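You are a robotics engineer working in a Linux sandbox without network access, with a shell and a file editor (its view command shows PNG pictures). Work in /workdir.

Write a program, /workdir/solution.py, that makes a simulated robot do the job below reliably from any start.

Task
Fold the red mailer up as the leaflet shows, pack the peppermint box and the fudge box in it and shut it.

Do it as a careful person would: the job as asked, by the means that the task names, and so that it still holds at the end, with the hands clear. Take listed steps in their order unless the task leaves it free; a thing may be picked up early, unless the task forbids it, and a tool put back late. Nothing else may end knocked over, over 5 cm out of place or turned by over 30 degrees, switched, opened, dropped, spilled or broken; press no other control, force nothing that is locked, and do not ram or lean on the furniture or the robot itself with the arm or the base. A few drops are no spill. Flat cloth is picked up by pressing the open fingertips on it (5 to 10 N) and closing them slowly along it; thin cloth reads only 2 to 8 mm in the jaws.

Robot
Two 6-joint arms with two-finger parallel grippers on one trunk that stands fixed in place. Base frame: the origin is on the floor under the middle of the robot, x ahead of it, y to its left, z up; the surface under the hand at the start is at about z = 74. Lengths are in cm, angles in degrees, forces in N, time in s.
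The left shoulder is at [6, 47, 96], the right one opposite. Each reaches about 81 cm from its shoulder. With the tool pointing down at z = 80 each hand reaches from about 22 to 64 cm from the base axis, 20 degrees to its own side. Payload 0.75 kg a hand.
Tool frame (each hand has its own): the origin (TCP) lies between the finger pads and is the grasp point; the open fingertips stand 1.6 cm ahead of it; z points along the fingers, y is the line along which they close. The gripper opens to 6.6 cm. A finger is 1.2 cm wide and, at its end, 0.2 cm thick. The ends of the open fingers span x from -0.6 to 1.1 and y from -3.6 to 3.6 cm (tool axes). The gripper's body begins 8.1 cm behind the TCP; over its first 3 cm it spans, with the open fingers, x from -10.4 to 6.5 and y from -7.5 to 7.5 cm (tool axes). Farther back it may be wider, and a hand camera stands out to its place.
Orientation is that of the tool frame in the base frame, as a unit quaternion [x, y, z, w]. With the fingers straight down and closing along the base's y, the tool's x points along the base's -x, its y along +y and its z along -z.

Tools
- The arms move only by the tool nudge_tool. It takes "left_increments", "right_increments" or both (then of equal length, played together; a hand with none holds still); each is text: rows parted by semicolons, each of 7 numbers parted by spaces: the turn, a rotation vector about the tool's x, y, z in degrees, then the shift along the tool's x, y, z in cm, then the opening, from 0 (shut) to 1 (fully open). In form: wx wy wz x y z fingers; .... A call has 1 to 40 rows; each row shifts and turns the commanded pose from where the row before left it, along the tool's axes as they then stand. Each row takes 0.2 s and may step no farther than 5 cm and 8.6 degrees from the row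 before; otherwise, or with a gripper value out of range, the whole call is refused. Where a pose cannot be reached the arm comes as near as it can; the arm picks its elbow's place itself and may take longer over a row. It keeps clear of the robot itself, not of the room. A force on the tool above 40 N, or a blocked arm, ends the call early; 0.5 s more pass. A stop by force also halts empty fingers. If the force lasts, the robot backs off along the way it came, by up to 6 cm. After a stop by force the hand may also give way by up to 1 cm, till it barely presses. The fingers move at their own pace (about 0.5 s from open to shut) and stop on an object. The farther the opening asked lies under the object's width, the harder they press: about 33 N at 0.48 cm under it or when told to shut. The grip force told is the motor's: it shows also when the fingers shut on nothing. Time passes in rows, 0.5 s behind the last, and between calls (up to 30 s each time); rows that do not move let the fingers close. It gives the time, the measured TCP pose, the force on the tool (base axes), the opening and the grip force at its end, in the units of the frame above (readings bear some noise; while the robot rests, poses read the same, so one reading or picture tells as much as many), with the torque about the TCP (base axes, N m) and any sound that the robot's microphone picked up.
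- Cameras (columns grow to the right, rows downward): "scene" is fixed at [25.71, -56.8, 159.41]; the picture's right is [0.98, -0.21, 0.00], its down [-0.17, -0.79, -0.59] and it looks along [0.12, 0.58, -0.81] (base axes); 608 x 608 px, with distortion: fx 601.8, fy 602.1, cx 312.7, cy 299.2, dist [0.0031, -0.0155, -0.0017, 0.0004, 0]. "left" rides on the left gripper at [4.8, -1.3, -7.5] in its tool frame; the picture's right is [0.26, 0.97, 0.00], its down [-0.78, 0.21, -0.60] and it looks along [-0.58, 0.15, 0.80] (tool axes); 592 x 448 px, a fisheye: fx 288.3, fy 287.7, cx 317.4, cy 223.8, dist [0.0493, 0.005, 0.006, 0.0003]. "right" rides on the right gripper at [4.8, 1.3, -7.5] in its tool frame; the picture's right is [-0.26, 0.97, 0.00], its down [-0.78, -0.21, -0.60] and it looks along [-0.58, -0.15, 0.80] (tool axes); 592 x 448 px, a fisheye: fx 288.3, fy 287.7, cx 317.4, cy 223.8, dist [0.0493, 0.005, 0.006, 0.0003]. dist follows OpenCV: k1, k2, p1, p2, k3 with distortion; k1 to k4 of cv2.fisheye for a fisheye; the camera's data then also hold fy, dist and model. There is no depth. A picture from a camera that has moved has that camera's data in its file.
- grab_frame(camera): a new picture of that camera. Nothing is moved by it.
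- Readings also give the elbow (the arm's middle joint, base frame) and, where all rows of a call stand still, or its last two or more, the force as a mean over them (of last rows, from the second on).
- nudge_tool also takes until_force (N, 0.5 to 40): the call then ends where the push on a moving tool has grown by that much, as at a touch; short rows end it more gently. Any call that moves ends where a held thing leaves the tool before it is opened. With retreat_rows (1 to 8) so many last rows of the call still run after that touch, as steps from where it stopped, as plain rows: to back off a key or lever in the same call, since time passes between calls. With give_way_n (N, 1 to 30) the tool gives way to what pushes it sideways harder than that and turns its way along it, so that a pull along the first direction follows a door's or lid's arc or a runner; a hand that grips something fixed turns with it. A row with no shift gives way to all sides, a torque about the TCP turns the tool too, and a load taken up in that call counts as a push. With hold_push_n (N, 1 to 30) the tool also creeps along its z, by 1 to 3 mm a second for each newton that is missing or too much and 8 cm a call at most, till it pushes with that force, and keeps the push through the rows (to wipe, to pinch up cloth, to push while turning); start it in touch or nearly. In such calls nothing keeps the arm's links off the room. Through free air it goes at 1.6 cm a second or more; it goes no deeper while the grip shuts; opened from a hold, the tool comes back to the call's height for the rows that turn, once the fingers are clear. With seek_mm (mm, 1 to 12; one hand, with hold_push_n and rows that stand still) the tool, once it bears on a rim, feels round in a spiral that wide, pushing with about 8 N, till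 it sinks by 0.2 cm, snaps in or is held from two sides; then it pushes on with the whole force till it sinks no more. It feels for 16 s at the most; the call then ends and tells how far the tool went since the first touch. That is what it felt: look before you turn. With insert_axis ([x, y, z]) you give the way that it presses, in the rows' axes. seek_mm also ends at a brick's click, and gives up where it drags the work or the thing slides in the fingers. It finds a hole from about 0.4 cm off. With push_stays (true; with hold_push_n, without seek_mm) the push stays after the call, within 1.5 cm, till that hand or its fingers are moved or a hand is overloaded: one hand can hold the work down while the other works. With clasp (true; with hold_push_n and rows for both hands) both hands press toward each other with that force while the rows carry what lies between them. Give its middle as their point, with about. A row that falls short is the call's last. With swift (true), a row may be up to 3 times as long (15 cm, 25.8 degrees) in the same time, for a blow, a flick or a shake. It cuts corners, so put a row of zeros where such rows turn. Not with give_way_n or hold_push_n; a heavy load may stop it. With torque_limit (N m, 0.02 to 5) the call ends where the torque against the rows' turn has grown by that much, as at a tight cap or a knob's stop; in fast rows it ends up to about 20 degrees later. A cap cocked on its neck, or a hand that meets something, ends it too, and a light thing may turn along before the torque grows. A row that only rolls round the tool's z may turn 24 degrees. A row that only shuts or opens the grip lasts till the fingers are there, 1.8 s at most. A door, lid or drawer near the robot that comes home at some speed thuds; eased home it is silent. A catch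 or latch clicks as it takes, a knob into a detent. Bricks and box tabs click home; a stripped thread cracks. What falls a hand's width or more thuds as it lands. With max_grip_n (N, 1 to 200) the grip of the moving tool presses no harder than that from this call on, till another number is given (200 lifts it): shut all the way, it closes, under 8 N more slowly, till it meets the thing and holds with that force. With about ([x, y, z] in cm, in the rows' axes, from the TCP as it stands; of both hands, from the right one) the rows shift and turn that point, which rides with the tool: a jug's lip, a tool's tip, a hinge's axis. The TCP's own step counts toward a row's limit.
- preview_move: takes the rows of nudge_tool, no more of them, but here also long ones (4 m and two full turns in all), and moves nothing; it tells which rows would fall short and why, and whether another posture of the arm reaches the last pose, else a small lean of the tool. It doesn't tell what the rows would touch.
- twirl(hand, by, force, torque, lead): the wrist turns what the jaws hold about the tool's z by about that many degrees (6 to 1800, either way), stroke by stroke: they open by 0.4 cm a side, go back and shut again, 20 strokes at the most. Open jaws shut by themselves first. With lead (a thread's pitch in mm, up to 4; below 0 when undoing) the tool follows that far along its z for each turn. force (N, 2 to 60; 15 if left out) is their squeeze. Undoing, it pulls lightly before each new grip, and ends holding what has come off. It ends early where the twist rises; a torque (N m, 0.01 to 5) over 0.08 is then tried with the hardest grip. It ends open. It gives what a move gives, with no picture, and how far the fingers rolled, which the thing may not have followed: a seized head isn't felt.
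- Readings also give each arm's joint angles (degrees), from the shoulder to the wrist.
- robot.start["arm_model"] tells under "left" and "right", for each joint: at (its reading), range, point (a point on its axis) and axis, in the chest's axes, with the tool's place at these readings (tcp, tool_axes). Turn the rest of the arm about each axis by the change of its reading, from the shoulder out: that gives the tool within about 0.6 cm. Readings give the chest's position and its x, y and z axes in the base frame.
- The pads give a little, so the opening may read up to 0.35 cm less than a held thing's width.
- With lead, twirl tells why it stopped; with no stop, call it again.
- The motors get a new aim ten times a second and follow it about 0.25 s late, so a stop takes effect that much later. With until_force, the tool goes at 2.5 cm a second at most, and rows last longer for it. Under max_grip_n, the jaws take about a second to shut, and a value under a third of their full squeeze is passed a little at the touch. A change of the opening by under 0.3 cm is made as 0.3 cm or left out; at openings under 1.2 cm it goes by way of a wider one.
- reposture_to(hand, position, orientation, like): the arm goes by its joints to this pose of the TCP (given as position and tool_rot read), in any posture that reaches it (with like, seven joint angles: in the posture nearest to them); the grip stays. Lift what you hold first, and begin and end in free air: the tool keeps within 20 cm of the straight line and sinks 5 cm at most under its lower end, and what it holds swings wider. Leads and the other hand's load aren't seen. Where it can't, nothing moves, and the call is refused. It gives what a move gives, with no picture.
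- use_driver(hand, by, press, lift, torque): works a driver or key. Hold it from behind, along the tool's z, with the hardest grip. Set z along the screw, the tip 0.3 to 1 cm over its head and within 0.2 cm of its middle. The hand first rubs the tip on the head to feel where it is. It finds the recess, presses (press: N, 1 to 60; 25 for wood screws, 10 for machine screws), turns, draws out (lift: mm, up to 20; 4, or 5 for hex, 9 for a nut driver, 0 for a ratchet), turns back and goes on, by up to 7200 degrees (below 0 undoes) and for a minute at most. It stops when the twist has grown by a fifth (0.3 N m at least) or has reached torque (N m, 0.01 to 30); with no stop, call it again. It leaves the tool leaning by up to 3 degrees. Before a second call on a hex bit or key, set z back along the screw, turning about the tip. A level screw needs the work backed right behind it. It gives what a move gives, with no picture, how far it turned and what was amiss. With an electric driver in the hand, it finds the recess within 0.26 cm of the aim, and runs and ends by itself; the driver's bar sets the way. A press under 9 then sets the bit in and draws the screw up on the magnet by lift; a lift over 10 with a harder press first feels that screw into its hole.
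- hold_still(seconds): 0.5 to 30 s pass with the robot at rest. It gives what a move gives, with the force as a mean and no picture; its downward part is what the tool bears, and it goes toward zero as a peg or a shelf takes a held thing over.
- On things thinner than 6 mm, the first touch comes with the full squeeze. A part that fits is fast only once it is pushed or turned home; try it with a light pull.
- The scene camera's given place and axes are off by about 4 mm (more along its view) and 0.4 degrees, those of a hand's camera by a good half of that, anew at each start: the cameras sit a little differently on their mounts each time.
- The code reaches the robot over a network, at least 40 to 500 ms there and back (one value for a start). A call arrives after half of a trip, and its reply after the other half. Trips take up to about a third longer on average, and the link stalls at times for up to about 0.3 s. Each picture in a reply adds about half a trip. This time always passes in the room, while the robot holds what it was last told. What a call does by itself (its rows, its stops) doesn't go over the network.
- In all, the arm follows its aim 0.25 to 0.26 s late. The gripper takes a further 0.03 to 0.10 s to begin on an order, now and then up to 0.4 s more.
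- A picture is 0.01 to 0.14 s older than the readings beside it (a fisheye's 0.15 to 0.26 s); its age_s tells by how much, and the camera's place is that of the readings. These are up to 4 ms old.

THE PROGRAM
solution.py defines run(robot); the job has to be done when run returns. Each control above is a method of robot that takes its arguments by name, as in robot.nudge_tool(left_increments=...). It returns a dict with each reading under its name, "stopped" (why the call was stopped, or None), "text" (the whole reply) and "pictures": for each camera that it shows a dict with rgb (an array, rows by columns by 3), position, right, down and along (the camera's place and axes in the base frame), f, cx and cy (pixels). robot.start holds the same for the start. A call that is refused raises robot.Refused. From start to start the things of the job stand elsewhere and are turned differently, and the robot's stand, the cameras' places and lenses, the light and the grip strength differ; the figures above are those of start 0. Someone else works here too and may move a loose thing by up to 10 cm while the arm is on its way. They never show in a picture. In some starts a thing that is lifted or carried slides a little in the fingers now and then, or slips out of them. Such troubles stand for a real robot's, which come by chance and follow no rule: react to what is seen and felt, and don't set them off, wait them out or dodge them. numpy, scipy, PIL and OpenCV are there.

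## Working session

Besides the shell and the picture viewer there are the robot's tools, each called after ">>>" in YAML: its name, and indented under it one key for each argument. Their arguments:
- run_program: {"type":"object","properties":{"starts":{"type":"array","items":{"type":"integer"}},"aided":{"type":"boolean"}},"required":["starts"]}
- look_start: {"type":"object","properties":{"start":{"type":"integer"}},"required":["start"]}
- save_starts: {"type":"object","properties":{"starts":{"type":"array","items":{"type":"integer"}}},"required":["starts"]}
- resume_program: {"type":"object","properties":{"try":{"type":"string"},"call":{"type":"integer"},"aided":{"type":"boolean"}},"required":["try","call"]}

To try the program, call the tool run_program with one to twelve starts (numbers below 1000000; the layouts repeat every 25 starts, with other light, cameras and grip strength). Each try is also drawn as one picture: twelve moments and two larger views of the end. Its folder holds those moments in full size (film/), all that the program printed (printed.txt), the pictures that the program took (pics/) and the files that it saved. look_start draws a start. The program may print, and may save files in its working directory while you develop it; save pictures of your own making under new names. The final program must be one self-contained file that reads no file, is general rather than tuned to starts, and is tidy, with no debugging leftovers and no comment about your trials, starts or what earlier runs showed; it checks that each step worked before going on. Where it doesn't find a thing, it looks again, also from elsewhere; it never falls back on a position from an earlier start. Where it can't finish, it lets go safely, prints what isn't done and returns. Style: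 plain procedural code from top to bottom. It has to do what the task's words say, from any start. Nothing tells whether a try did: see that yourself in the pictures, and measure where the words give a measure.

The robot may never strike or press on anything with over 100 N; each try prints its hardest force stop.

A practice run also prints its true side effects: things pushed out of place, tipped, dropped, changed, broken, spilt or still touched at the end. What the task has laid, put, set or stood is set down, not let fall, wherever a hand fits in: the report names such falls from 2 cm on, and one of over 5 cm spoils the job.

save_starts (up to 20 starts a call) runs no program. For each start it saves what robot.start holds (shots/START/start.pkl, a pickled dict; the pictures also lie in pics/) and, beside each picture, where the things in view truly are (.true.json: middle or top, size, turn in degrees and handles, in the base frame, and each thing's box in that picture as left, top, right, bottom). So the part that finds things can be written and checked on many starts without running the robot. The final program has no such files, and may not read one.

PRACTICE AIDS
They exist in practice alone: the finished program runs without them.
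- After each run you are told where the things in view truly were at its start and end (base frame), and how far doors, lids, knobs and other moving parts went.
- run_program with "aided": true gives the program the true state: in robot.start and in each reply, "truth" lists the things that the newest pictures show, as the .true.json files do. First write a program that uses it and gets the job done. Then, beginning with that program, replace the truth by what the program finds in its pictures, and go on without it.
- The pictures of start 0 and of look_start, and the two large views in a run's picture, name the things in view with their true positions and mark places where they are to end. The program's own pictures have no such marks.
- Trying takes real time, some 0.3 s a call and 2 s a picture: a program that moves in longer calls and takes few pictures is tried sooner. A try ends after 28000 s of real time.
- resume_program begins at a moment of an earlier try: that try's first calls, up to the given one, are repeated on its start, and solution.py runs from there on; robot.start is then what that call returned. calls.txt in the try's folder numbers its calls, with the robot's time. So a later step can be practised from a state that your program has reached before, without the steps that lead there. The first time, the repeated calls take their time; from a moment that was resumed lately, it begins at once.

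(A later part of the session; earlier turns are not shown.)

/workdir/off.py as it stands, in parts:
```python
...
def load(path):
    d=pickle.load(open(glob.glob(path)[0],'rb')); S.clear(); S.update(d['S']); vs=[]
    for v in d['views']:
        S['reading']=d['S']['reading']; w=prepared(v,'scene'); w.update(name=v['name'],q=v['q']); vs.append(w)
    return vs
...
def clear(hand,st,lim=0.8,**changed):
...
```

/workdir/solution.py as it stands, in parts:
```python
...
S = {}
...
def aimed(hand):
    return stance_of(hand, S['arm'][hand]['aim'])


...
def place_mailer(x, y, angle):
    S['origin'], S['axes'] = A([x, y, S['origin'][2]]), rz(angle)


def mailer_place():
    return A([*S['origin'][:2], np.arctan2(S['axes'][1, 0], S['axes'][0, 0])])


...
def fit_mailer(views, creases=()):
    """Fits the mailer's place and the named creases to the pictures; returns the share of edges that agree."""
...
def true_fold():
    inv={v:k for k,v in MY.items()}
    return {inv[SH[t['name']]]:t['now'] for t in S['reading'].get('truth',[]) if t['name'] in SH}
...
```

View /tmp/z.png

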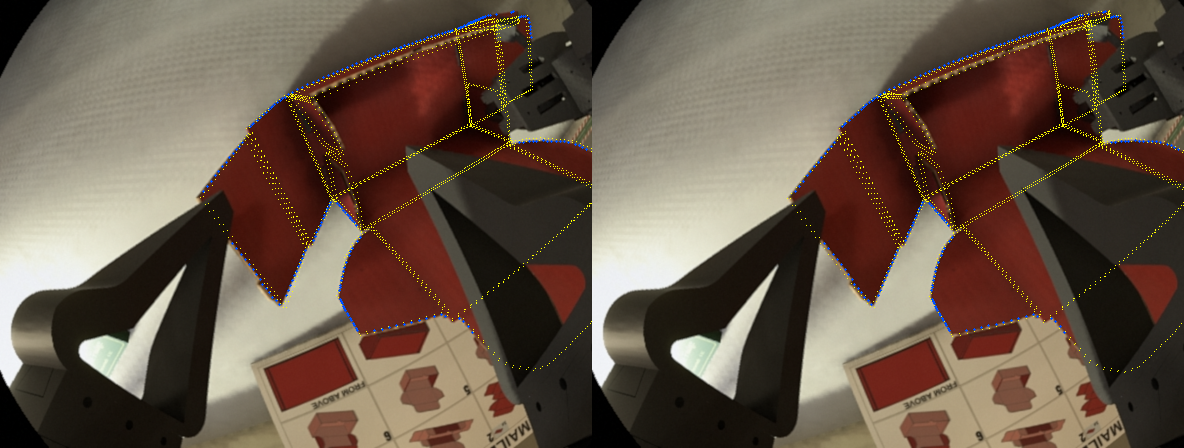

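```bash
cd /workdir && cat > t_b.py <<'EOF'
from off import *
import solution as M, sys, multiprocessing as mp
def job(f):
    d=pickle.load(open(f,'rb'))
    if len(d['views'])!=1 or d['S']['fold']['front']<75 or d['views'][0]['name']!='right' or d['S']['fold']['back']<60 or d['S']['fold']['left outer']>0: return
    S.clear(); S.update(d['S']); p=aimed('right')[0]
    if p[2]<12 or S['fold']['right outer']==90: return
    vs=load(f); tf=true_fold()
    if 'back' not in tf: return
    place=mailer_place(); fits=[]
    for a in (88,76,64,52,40):
        place_mailer(*place); S['fold']['back']=a
        sh=fit_mailer(vs,('back',)); n=len(vs[0]['edges'][0])
        fits.append((round(sh*(n+10)),round(S['fold']['back'],1)))
    return f,tf['back'],fits
if __name__=='__main__':
    fs=sorted(glob.glob('runs/06[356]_*/v_fit*.pkl')+glob.glob('runs/070_*/v_fit*.pkl'))
    R=[r for r in mp.Pool(2).map(job,fs,chunksize=4) if r]; print(len(R)); m=[]
    for f,t,fits in R:
        b=max(fits); wrong=[x[0] for x in fits if abs(x[1]-t)>9]
        mg=max([x[0] for x in fits if abs(x[1]-t)<=9] or [0])-max(wrong or [0]); m.append(mg)
        if abs(b[1]-t)>3 or mg<15 or t<60: print(f[5:],t,fits)
    print(np.percentile(m,[0,5,50]))
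EOF
time OMP_NUM_THREADS=1 OPENBLAS_NUM_THREADS=1 python3 t_b.py
```

```text
149
063_start11/v_fit_656.pkl 81.7 [(144, np.float64(80.2)), (126, np.float64(79.9)), (139, np.float64(79.7)), (119, np.float64(56.0)), (132, np.float64(46.1))]
063_start11/v_fit_663.pkl 81.9 [(118, np.float64(80.4)), (116, np.float64(80.2)), (116, np.float64(80.1)), (112, np.float64(59.3)), (119, np.float64(44.8))]
063_start11/v_fit_679.pkl 82.3 [(131, np.float64(81.0)), (135, np.float64(80.9)), (133, np.float64(80.7)), (127, np.float64(61.5)), (121, np.float64(42.4))]
063_start7/v_fit_508.pkl 86.1 [(103, np.float64(85.2)), (103, np.float64(84.6)), (89, np.float64(65.4)), (93, np.float64(52.2)), (91, np.float64(41.5))]
063_start8/v_fit_658.pkl 86.5 [(154, np.float64(86.1)), (153, np.float64(86.0)), (135, np.float64(72.0)), (134, np.float64(58.0)), (144, np.float64(35.8))]
063_start8/v_fit_668.pkl 86.4 [(152, np.float64(86.1)), (156, np.float64(86.0)), (144, np.float64(65.6)), (143, np.float64(58.3)), (135, np.float64(33.3))]
063_start8/v_fit_695.pkl 86.3 [(146, np.float64(85.9)), (146, np.float64(85.9)), (136, np.float64(69.4)), (133, np.float64(58.0)), (125, np.float64(51.4))]
066_start14/v_fit_570.pkl 87.2 [(133, np.float64(88.2)), (130, np.float64(88.1)), (109, np.float64(72.1)), (122, np.float64(51.6)), (126, np.float64(30.2))]
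066_start6/v_fit_1018.pkl 80.5 [(167, np.float64(82.8)), (164, np.float64(82.7)), (147, np.float64(64.5)), (148, np.float64(63.6)), (157, np.float64(28.0))]
066_start6/v_fit_1072.pkl 80.5 [(170, np.float64(83.8)), (167, np.float64(83.7)), (144, np.float64(62.8)), (143, np.float64(61.7)), (157, np.float64(28.0))]
066_start6/v_fit_1131.pkl 80.4 [(160, np.float64(82.1)), (158, np.float64(82.0)), (143, np.float64(65.6)), (141, np.float64(63.9)), (150, np.float64(27.8))]
066_start6/v_fit_625.pkl 83.0 [(152, np.float64(86.0)), (157, np.float64(85.8)), (133, np.float64(74.8)), (127, np.float64(54.9)), (148, np.float64(28.2))]
066_start6/v_fit_681.pkl 81.1 [(169, np.float64(83.4)), (167, np.float64(83.1)), (145, np.float64(63.0)), (144, np.float64(63.1)), (163, np.float64(28.3))]
066_start6/v_fit_738.pkl 80.7 [(174, np.float64(83.8)), (173, np.float64(83.7)), (140, np.float64(62.6)), (140, np.float64(59.9)), (160, np.float64(27.8))]
070_start17/v_fit_524.pkl 86.5 [(134, np.float64(94.0)), (111, np.float64(71.3)), (107, np.float64(66.2)), (113, np.float64(60.1)), (114, np.float64(42.7))]
070_start17/v_fit_590.pkl 79.9 [(125, np.float64(84.2)), (115, np.float64(83.0)), (118, np.float64(66.5)), (119, np.float64(56.1)), (116, np.float64(43.3))]
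070_start17/v_fit_626.pkl 78.9 [(111, np.float64(73.7)), (111, np.float64(73.3)), (109, np.float64(61.7)), (105, np.float64(58.5)), (100, np.float64(41.7))]
070_start17/v_fit_657.pkl 78.5 [(124, np.float64(91.1)), (123, np.float64(72.7)), (123, np.float64(71.5)), (122, np.float64(44.6)), (123, np.float64(42.8))]
070_start17/v_fit_687.pkl 78.2 [(110, np.float64(86.0)), (106, np.float64(75.9)), (103, np.float64(68.4)), (109, np.float64(43.3)), (108, np.float64(42.2))]
070_start17/v_fit_725.pkl 77.5 [(88, np.float64(81.4)), (87, np.float64(80.9)), (84, np.float64(71.7)), (80, np.float64(44.0)), (87, np.float64(42.4))]
070_start17/v_fit_790.pkl 71.3 [(125, np.float64(81.2)), (129, np.float64(72.2)), (119, np.float64(62.4)), (121, np.float64(56.3)), (125, np.float64(42.3))]
070_start17/v_fit_861.pkl 71.9 [(170, np.float64(81.8)), (173, np.float64(76.2)), (180, np.float64(65.5)), (177, np.float64(58.1)), (169, np.float64(41.7))]
070_start9/v_fit_551.pkl 46.6 [(121, np.float64(64.1)), (157, np.float64(55.4)), (158, np.float64(54.8)), (193, np.float64(46.4)), (191, np.float64(46.3))]
070_start9/v_fit_582.pkl 47.4 [(138, np.float64(58.5)), (183, np.float64(47.5)), (197, np.float64(46.8)), (188, np.float64(46.5)), (190, np.float64(46.2))]
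070_start9/v_fit_613.pkl 48.5 [(137, np.float64(62.8)), (181, np.float64(57.4)), (177, np.float64(57.0)), (161, np.float64(48.9)), (193, np.float64(47.0))]
070_start9/v_fit_644.pkl 50.8 [(127, np.float64(67.7)), (136, np.float64(61.2)), (145, np.float64(48.7)), (152, np.float64(48.2)), (151, np.float64(47.9))]
070_start9/v_fit_675.pkl 53.6 [(120, np.float64(66.8)), (133, np.float64(63.7)), (145, np.float64(48.5)), (146, np.float64(47.5)), (140, np.float64(46.1))]
070_start9/v_fit_706.pkl 55.2 [(142, np.float64(67.5)), (172, np.float64(50.9)), (171, np.float64(50.5)), (162, np.float64(49.7)), (162, np.float64(48.7))]
070_start9/v_fit_736.pkl 56.3 [(131, np.float64(67.9)), (165, np.float64(51.9)), (166, np.float64(51.3)), (157, np.float64(50.6)), (163, np.float64(49.8))]
070_start9/v_fit_767.pkl 57.1 [(125, np.float64(67.6)), (163, np.float64(53.2)), (170, np.float64(52.7)), (162, np.float64(52.0)), (161, np.float64(51.2))]
070_start9/v_fit_798.pkl 59.0 [(128, np.float64(67.4)), (153, np.float64(54.2)), (156, np.float64(53.5)), (155, np.float64(52.9)), (164, np.float64(52.0))]
070_start9/v_fit_830.pkl 60.6 [(131, np.float64(67.7)), (155, np.float64(55.7)), (155, np.float64(55.2)), (157, np.float64(54.7)), (160, np.float64(54.0))]
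070_start9/v_fit_861.pkl 62.0 [(120, np.float64(68.0)), (143, np.float64(56.0)), (141, np.float64(55.6)), (145, np.float64(54.9)), (149, np.float64(53.1))]
[-1.  6. 30.]
real	0m33.717s
user	1m3.320s
sys	0m0.566s
```

```bash
cd /workdir; ls; wc -l src/*.py; cat exp.py; cat mk.sh
```

```text
exp.py
exp2.py
exp_062.py
exp_main.py
fake.py
final.py
final_067.py
fits.pkl
kin.py
lg.sh
mk.sh
off.py
old
pics
poses.pkl
rect.py
runs
shots
sm.sh
solution.py
src
src_062
start0
strip.py
t.png
t.py
t1.py
t2.py
t_b.py
t_c.py
t_fit.py
t_lay.py
t_p.py
t_shut.py
t_v.py
vis.py
   99 src/a_kin.py
  198 src/b_move.py
  314 src/c_see.py
   79 src/d_survey.py
   98 src/dev.py
  129 src/e_hold.py
  241 src/e_sweets.py
  394 src/f_fold.py
  170 src/g_shut.py
   40 src/h_run.py
 1762 total
STOP='ear4'
#!/bin/bash
cd /workdir; cat src/[a-z]_*.py src/dev.py $1 > solution.py; python3 -c "import solution"
```

```bash
cd /workdir; cat src/a_kin.py src/b_move.py
```

```text
"""Folds the red mailer as its leaflet shows, packs the peppermint box and the fudge box in it and shuts it.

Lengths are in cm and forces in N. Crease angles and the leans of a hand are in degrees, other angles in radians.
The dict S holds what is known of the robot, the mailer and the sweets.
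"""
import cv2
import numpy as np
from scipy.ndimage import map_coordinates
from scipy.spatial.transform import Rotation as Rot

A = np.array
RAD = np.pi / 180
UP = A([0., 0, 1])
HANDS = ('left', 'right')
SIDE = {'left': 1, 'right': -1}
S = {}


class Trouble(Exception):
    """A step could not be done."""


def tried(step, *args):
    """Runs a step; False if the step says so or runs into trouble."""
    try:
        return step(*args) is not False
    except Trouble as trouble:
        print('Hindered: %s.' % trouble)
        note('RETRY', step.__name__, trouble)
        return False


def other(hand):
    return HANDS[1 - HANDS.index(hand)]


# ---------------------------------------------------------------- arm geometry
UPPER, FORE, WRIST, BEND = 30.594, 30.0, 19.95, np.arctan2(6, 30)
TIP, JAW = 1.6, 3.3


def unit(v):
    return A(v, float) / np.linalg.norm(v)


def rx(a):
    return A([[1, 0, 0], [0, np.cos(a), -np.sin(a)], [0, np.sin(a), np.cos(a)]])


def ry(a):
    return A([[np.cos(a), 0, np.sin(a)], [0, 1, 0], [-np.sin(a), 0, np.cos(a)]])


def rz(a):
    return A([[np.cos(a), -np.sin(a), 0], [np.sin(a), np.cos(a), 0], [0, 0, 1]])


def turn_of(R):
    return Rot.from_matrix(R).as_rotvec()


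def turned(w):
    return Rot.from_rotvec(w).as_matrix()


def chain(hand, q):
    """TCP, tool axes, and a point and the axis of each joint."""
    s, shoulder = SIDE[hand], S['shoulder'][hand]
    R1 = rz(-s * q[0])
    elbow = shoulder + UPPER * (R1 @ ry(q[1] + BEND))[:, 2]
    R3 = R1 @ ry(q[1] + q[2])
    wrist = elbow + FORE * R3[:, 2]
    R4 = R3 @ rz(-s * q[3])
    R = R4 @ ry(q[4]) @ rz(-s * q[5])
    points = A([shoulder, shoulder, elbow, wrist, wrist, wrist])
    axes = A([[0, 0, -s], R1[:, 1], R1[:, 1], -s * R3[:, 2], R4[:, 1], -s * R[:, 2]])
    return wrist + WRIST * R[:, 2], R, points, axes


def jacobian(hand, q, point):
    points, axes = chain(hand, q)[2:]
    return np.vstack([np.cross(axes, point - points).T, axes.T])


def joints_for(hand, p, R):
    """Joint angles for a TCP pose, elbow up and wrist bent forward."""
    s = SIDE[hand]
    w = p - WRIST * R[:, 2] - S['shoulder'][hand]
    d = np.linalg.norm(w)
    if d > UPPER + FORE - 0.2:
        raise Trouble('a place is out of reach of the %s hand' % hand)
    swing, slope = np.arctan2(w[1], w[0]), np.arctan2(np.hypot(w[0], w[1]), w[2])
    upper = slope - np.arccos((UPPER ** 2 + d * d - FORE ** 2) / (2 * UPPER * d))
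    fore = slope + np.arccos((FORE ** 2 + d * d - UPPER ** 2) / (2 * FORE * d))
    W = (rz(swing) @ ry(fore)).T @ R
    return A([-s * swing, upper - BEND, fore - upper + BEND, -s * np.arctan2(W[1, 2], W[0, 2]),
              np.arccos(np.clip(W[2, 2], -1, 1)), -s * np.arctan2(W[2, 1], -W[2, 0])])


# ---------------------------------------------------------------- moving
# A stance is (point between the fingertips, tool axes, opening, push) in the mailer's frame:
# origin under the middle of its floor, u toward the lid, v to the left, z up.
STIFFNESS = A([280, 430, 700, 90, 180, 50]) / RAD
LOWEST, HIGHEST = A([-170, -100, 5, -170, 7, -170]) * RAD, A([170, 68, 172, 170, 122, 170]) * RAD
LAG_UP = A([0.2, 0.7, 0.5, 0.2, 0.25, 0.2]) * RAD
LAG_DOWN = A([-0.2, -1.15, -0.55, -0.3, -0.28, -0.15]) * RAD
DOWN = np.diag([-1., 1, -1])


def read_pose(hand):
    r = S['reading']
    return A(r[hand + '_position'], float), Rot.from_quat(r[hand + '_tool_rot']).as_matrix()


def read_joints(hand):
    return joints_for(hand, *read_pose(hand))


def width(hand):
    return S['reading'][hand + '_width']


def set_up(robot):
    start = robot.start
    S.update(robot=robot, reading=dict(start), origin=A([0., 0, 74]), axes=np.eye(3), shoulder={}, arm={},
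             scene_shift=np.zeros(6), fold=dict.fromkeys(PANELS, 0), sweets={}, clicks=0)
    for hand in HANDS:
        S['shoulder'][hand] = A(start['arm_model'][hand]['point'][1]) + np.round(start['chest position'], 1)
        S['arm'][hand] = dict(offset=np.zeros(6), mount=np.zeros(6), up=LAG_UP.copy(), down=LAG_DOWN.copy(),
                              opening=1.0)
    take_readings_as_aim()


def take_readings_as_aim():
    for hand in HANDS:
        S['arm'][hand].update(sent=read_pose(hand), aim=read_joints(hand), driven=read_joints(hand), way=np.zeros(6),
                              push=np.zeros(3))


def stance_of(hand, q):
    arm = S['arm'][hand]
    p, R = chain(hand, q + arm['offset'])[:2]
    return S['axes'].T @ (p + TIP * R[:, 2] - S['origin']), S['axes'].T @ R, arm['opening'], arm['push']


def where(hand):
    return stance_of(hand, read_joints(hand))


def aimed(hand):
    return stance_of(hand, S['arm'][hand]['aim'])


def motor_angles(hand, p, R):
    R = S['axes'] @ R
    q = joints_for(hand, S['origin'] + S['axes'] @ p - TIP * R[:, 2], R) - S['arm'][hand]['offset']
    if np.any(q < LOWEST) or np.any(q > HIGHEST):
        note('posture', np.round(q / RAD))
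        raise Trouble('the %s arm cannot take the posture needed' % hand)
    return q


def row_to(hand, q, opening, push):
    """The row that takes the joints to q, led by their friction and by the wanted push."""
    arm = S['arm'][hand]
    p, R = chain(hand, q)[:2]
    bend = jacobian(hand, q, p + TIP * R[:, 2])[:3].T @ (S['axes'] @ push) / STIFFNESS
    arm['way'] = np.clip(arm['way'] + (q + bend - arm['driven']) / (0.06 * RAD), -1, 1)
    lead = arm['down'] + (arm['up'] - arm['down']) * (arm['way'] + 1) / 2
    p, R = chain(hand, q + lead + bend)[:2]
    p0, R0 = arm['sent']
    w, d = turn_of(R0.T @ R), R0.T @ (p - p0)
    w, d = w / max(1, np.linalg.norm(w) / (8.4 * RAD)), d / max(1, np.linalg.norm(d) / 4.9)
    arm.update(sent=(p0 + R0 @ d, R0 @ turned(w)), aim=q, driven=q + bend, opening=opening, push=push)
    return ' '.join('%.4f' % x for x in (*w / RAD, *d, np.clip(opening, 0, 1)))


def heed(reply):
    """Keeps a reply's readings and counts the clicks heard."""
    S['reading'].update(reply)
    S['clicks'] += (reply.get('heard') or '').count('click')
    note_heard(reply)
    return reply


def wait(seconds):
    heed(S['robot'].hold_still(seconds=seconds))


def send(rows, **options):
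    """Plays rows. False if the arm fell short or a held thing left it; being blocked is trouble."""
    for first in range(0, max(map(len, rows.values())), 40):
        increments = {hand + '_increments': ';'.join(rows[hand][first:first + 40]) for hand in rows}
        reply = heed(S['robot'].nudge_tool(**increments, **options))
        note_call(reply, rows)
        if reply['stopped'] or 'out of reach' in reply['text']:
            take_readings_as_aim()
            if reply['stopped'] and 'left the tool' not in reply['stopped']:
                raise Trouble('an arm was blocked')
            return False
    return True


def between(hand, a, b, t):
    """Joint angles part of the way from a to b: the wrist turns evenly while the fingertips go straight."""
    point = (1 - t) * stance_of(hand, a)[0] + t * stance_of(hand, b)[0]
    q = a + t * (b - a)
    for _ in range(3):
        tip = stance_of(hand, q)[0]
        q[:3] += np.linalg.solve(jacobian(hand, q, S['origin'] + S['axes'] @ tip)[:3, :3], S['axes'] @ (point - tip))
    return q


def move_together(paths, step=2.5, squeeze=None):
    """Takes each hand through its list of stances, all of one length, by at most step cm a row."""
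    angles = {hand: [S['arm'][hand]['aim']] + [motor_angles(hand, *st[:2]) for st in paths[hand]] for hand in paths}
    paths = {hand: [aimed(hand)] + paths[hand] for hand in paths}
    rows = {hand: [] for hand in paths}
    for leg in range(max(map(len, paths.values())) - 1):
        n = int(np.ceil(max(max(np.linalg.norm(paths[hand][leg + 1][0] - paths[hand][leg][0]) / step, 0.5,
                                np.linalg.norm(angles[hand][leg + 1] - angles[hand][leg]) / (5.5 * RAD))
                            for hand in paths) - 1e-6))
        for hand in paths:
            a, b = paths[hand][leg:leg + 2]
            for t in np.arange(1, n + 1) / n:
                q = between(hand, *angles[hand][leg:leg + 2], t)
                rows[hand].append(row_to(hand, q, a[2] + t * (b[2] - a[2]), a[3] + t * (b[3] - a[3])))
    return send(rows, **({} if squeeze is None else {'max_grip_n': squeeze}))


def move(hand, *path, **options):
    return move_together({hand: list(path)}, **options)


def settle(*hands, tries=0):
    """In free air: relearns each joint's lag and, so many times, closes what is left of the way."""
    for attempt in range(tries + 1):
        rows = {}
        for hand in hands:
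            arm, q = S['arm'][hand], read_joints(hand)
            miss = arm['aim'] - q
            lag = joints_for(hand, *arm['sent']) - q
            clipped = (lag < LAG_DOWN - 1.2 * RAD) | (lag > LAG_UP + 1.2 * RAD)
            if clipped.any():
                lag = np.where(clipped, np.clip(lag, arm['down'], arm['up']), lag)
                arm['sent'] = chain(hand, q + lag)[:2]
            for key, sign in (('up', 1), ('down', -1)):
                arm[key] = arm[key] + (sign * arm['way'] > 0.99) * 0.8 * np.clip(lag - arm[key], -0.01, 0.01)
            if np.linalg.norm(where(hand)[0] - aimed(hand)[0]) > 0.08 and attempt < tries:
                arm['way'] = np.where(np.abs(miss) > 0.04 * RAD, np.sign(miss), arm['way'] * 0.9)
                rows[hand] = [row_to(hand, arm['aim'], arm['opening'], arm['push'])]
        if not rows:
            return
        send(rows)


# ---------------------------------------------------------------- stances
def tool(z, y):
    """Tool axes with the fingers along z, closing as nearly along y as can be."""
    z = unit(z)
    y = unit(A(y) - z * (A(y) @ z))
    return np.stack([np.cross(y, z), y, z], 1)


def leaning(hand, lean, swing=0, roll=0):
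    """Tool axes leaning in from the hand's own side, swung forward about z and rolled about the fingers."""
    s = SIDE[hand]
    return rz(s * swing * RAD) @ rx(-s * lean * RAD) @ DOWN @ rz(-s * roll * RAD)


def stance(point, R, opening=0.0, finger=0, push=(0, 0, 0)):
    """The stance that has the tip of one finger (+1, -1 along the tool's y; 0: between them) at point."""
    return A(point, float) - finger * JAW * opening * R[:, 1], R, opening, A(push, float)


def from_base(point, R, opening):
    """The stance for a point given by the base's x and y and the height over the table."""
    return stance(S['axes'].T @ (A(point) - [*S['origin'][:2], 0]), S['axes'].T @ R, opening)


def shifted(st, by, push=(0, 0, 0), opening=None):
    return st[0] + by, st[1], st[2] if opening is None else opening, A(push, float)


def drawn_back(st, by, opening=None):
    return shifted(st, -by * st[1][:, 2], opening=opening)


def pivoted(st, pivot, R):
    return pivot + R @ (st[0] - pivot), R @ st[1], st[2], st[3]


def pressing(hand, force):
    """The stance that stays where the hand is and presses down."""
    return (*where(hand)[:3], -force * UP)
```

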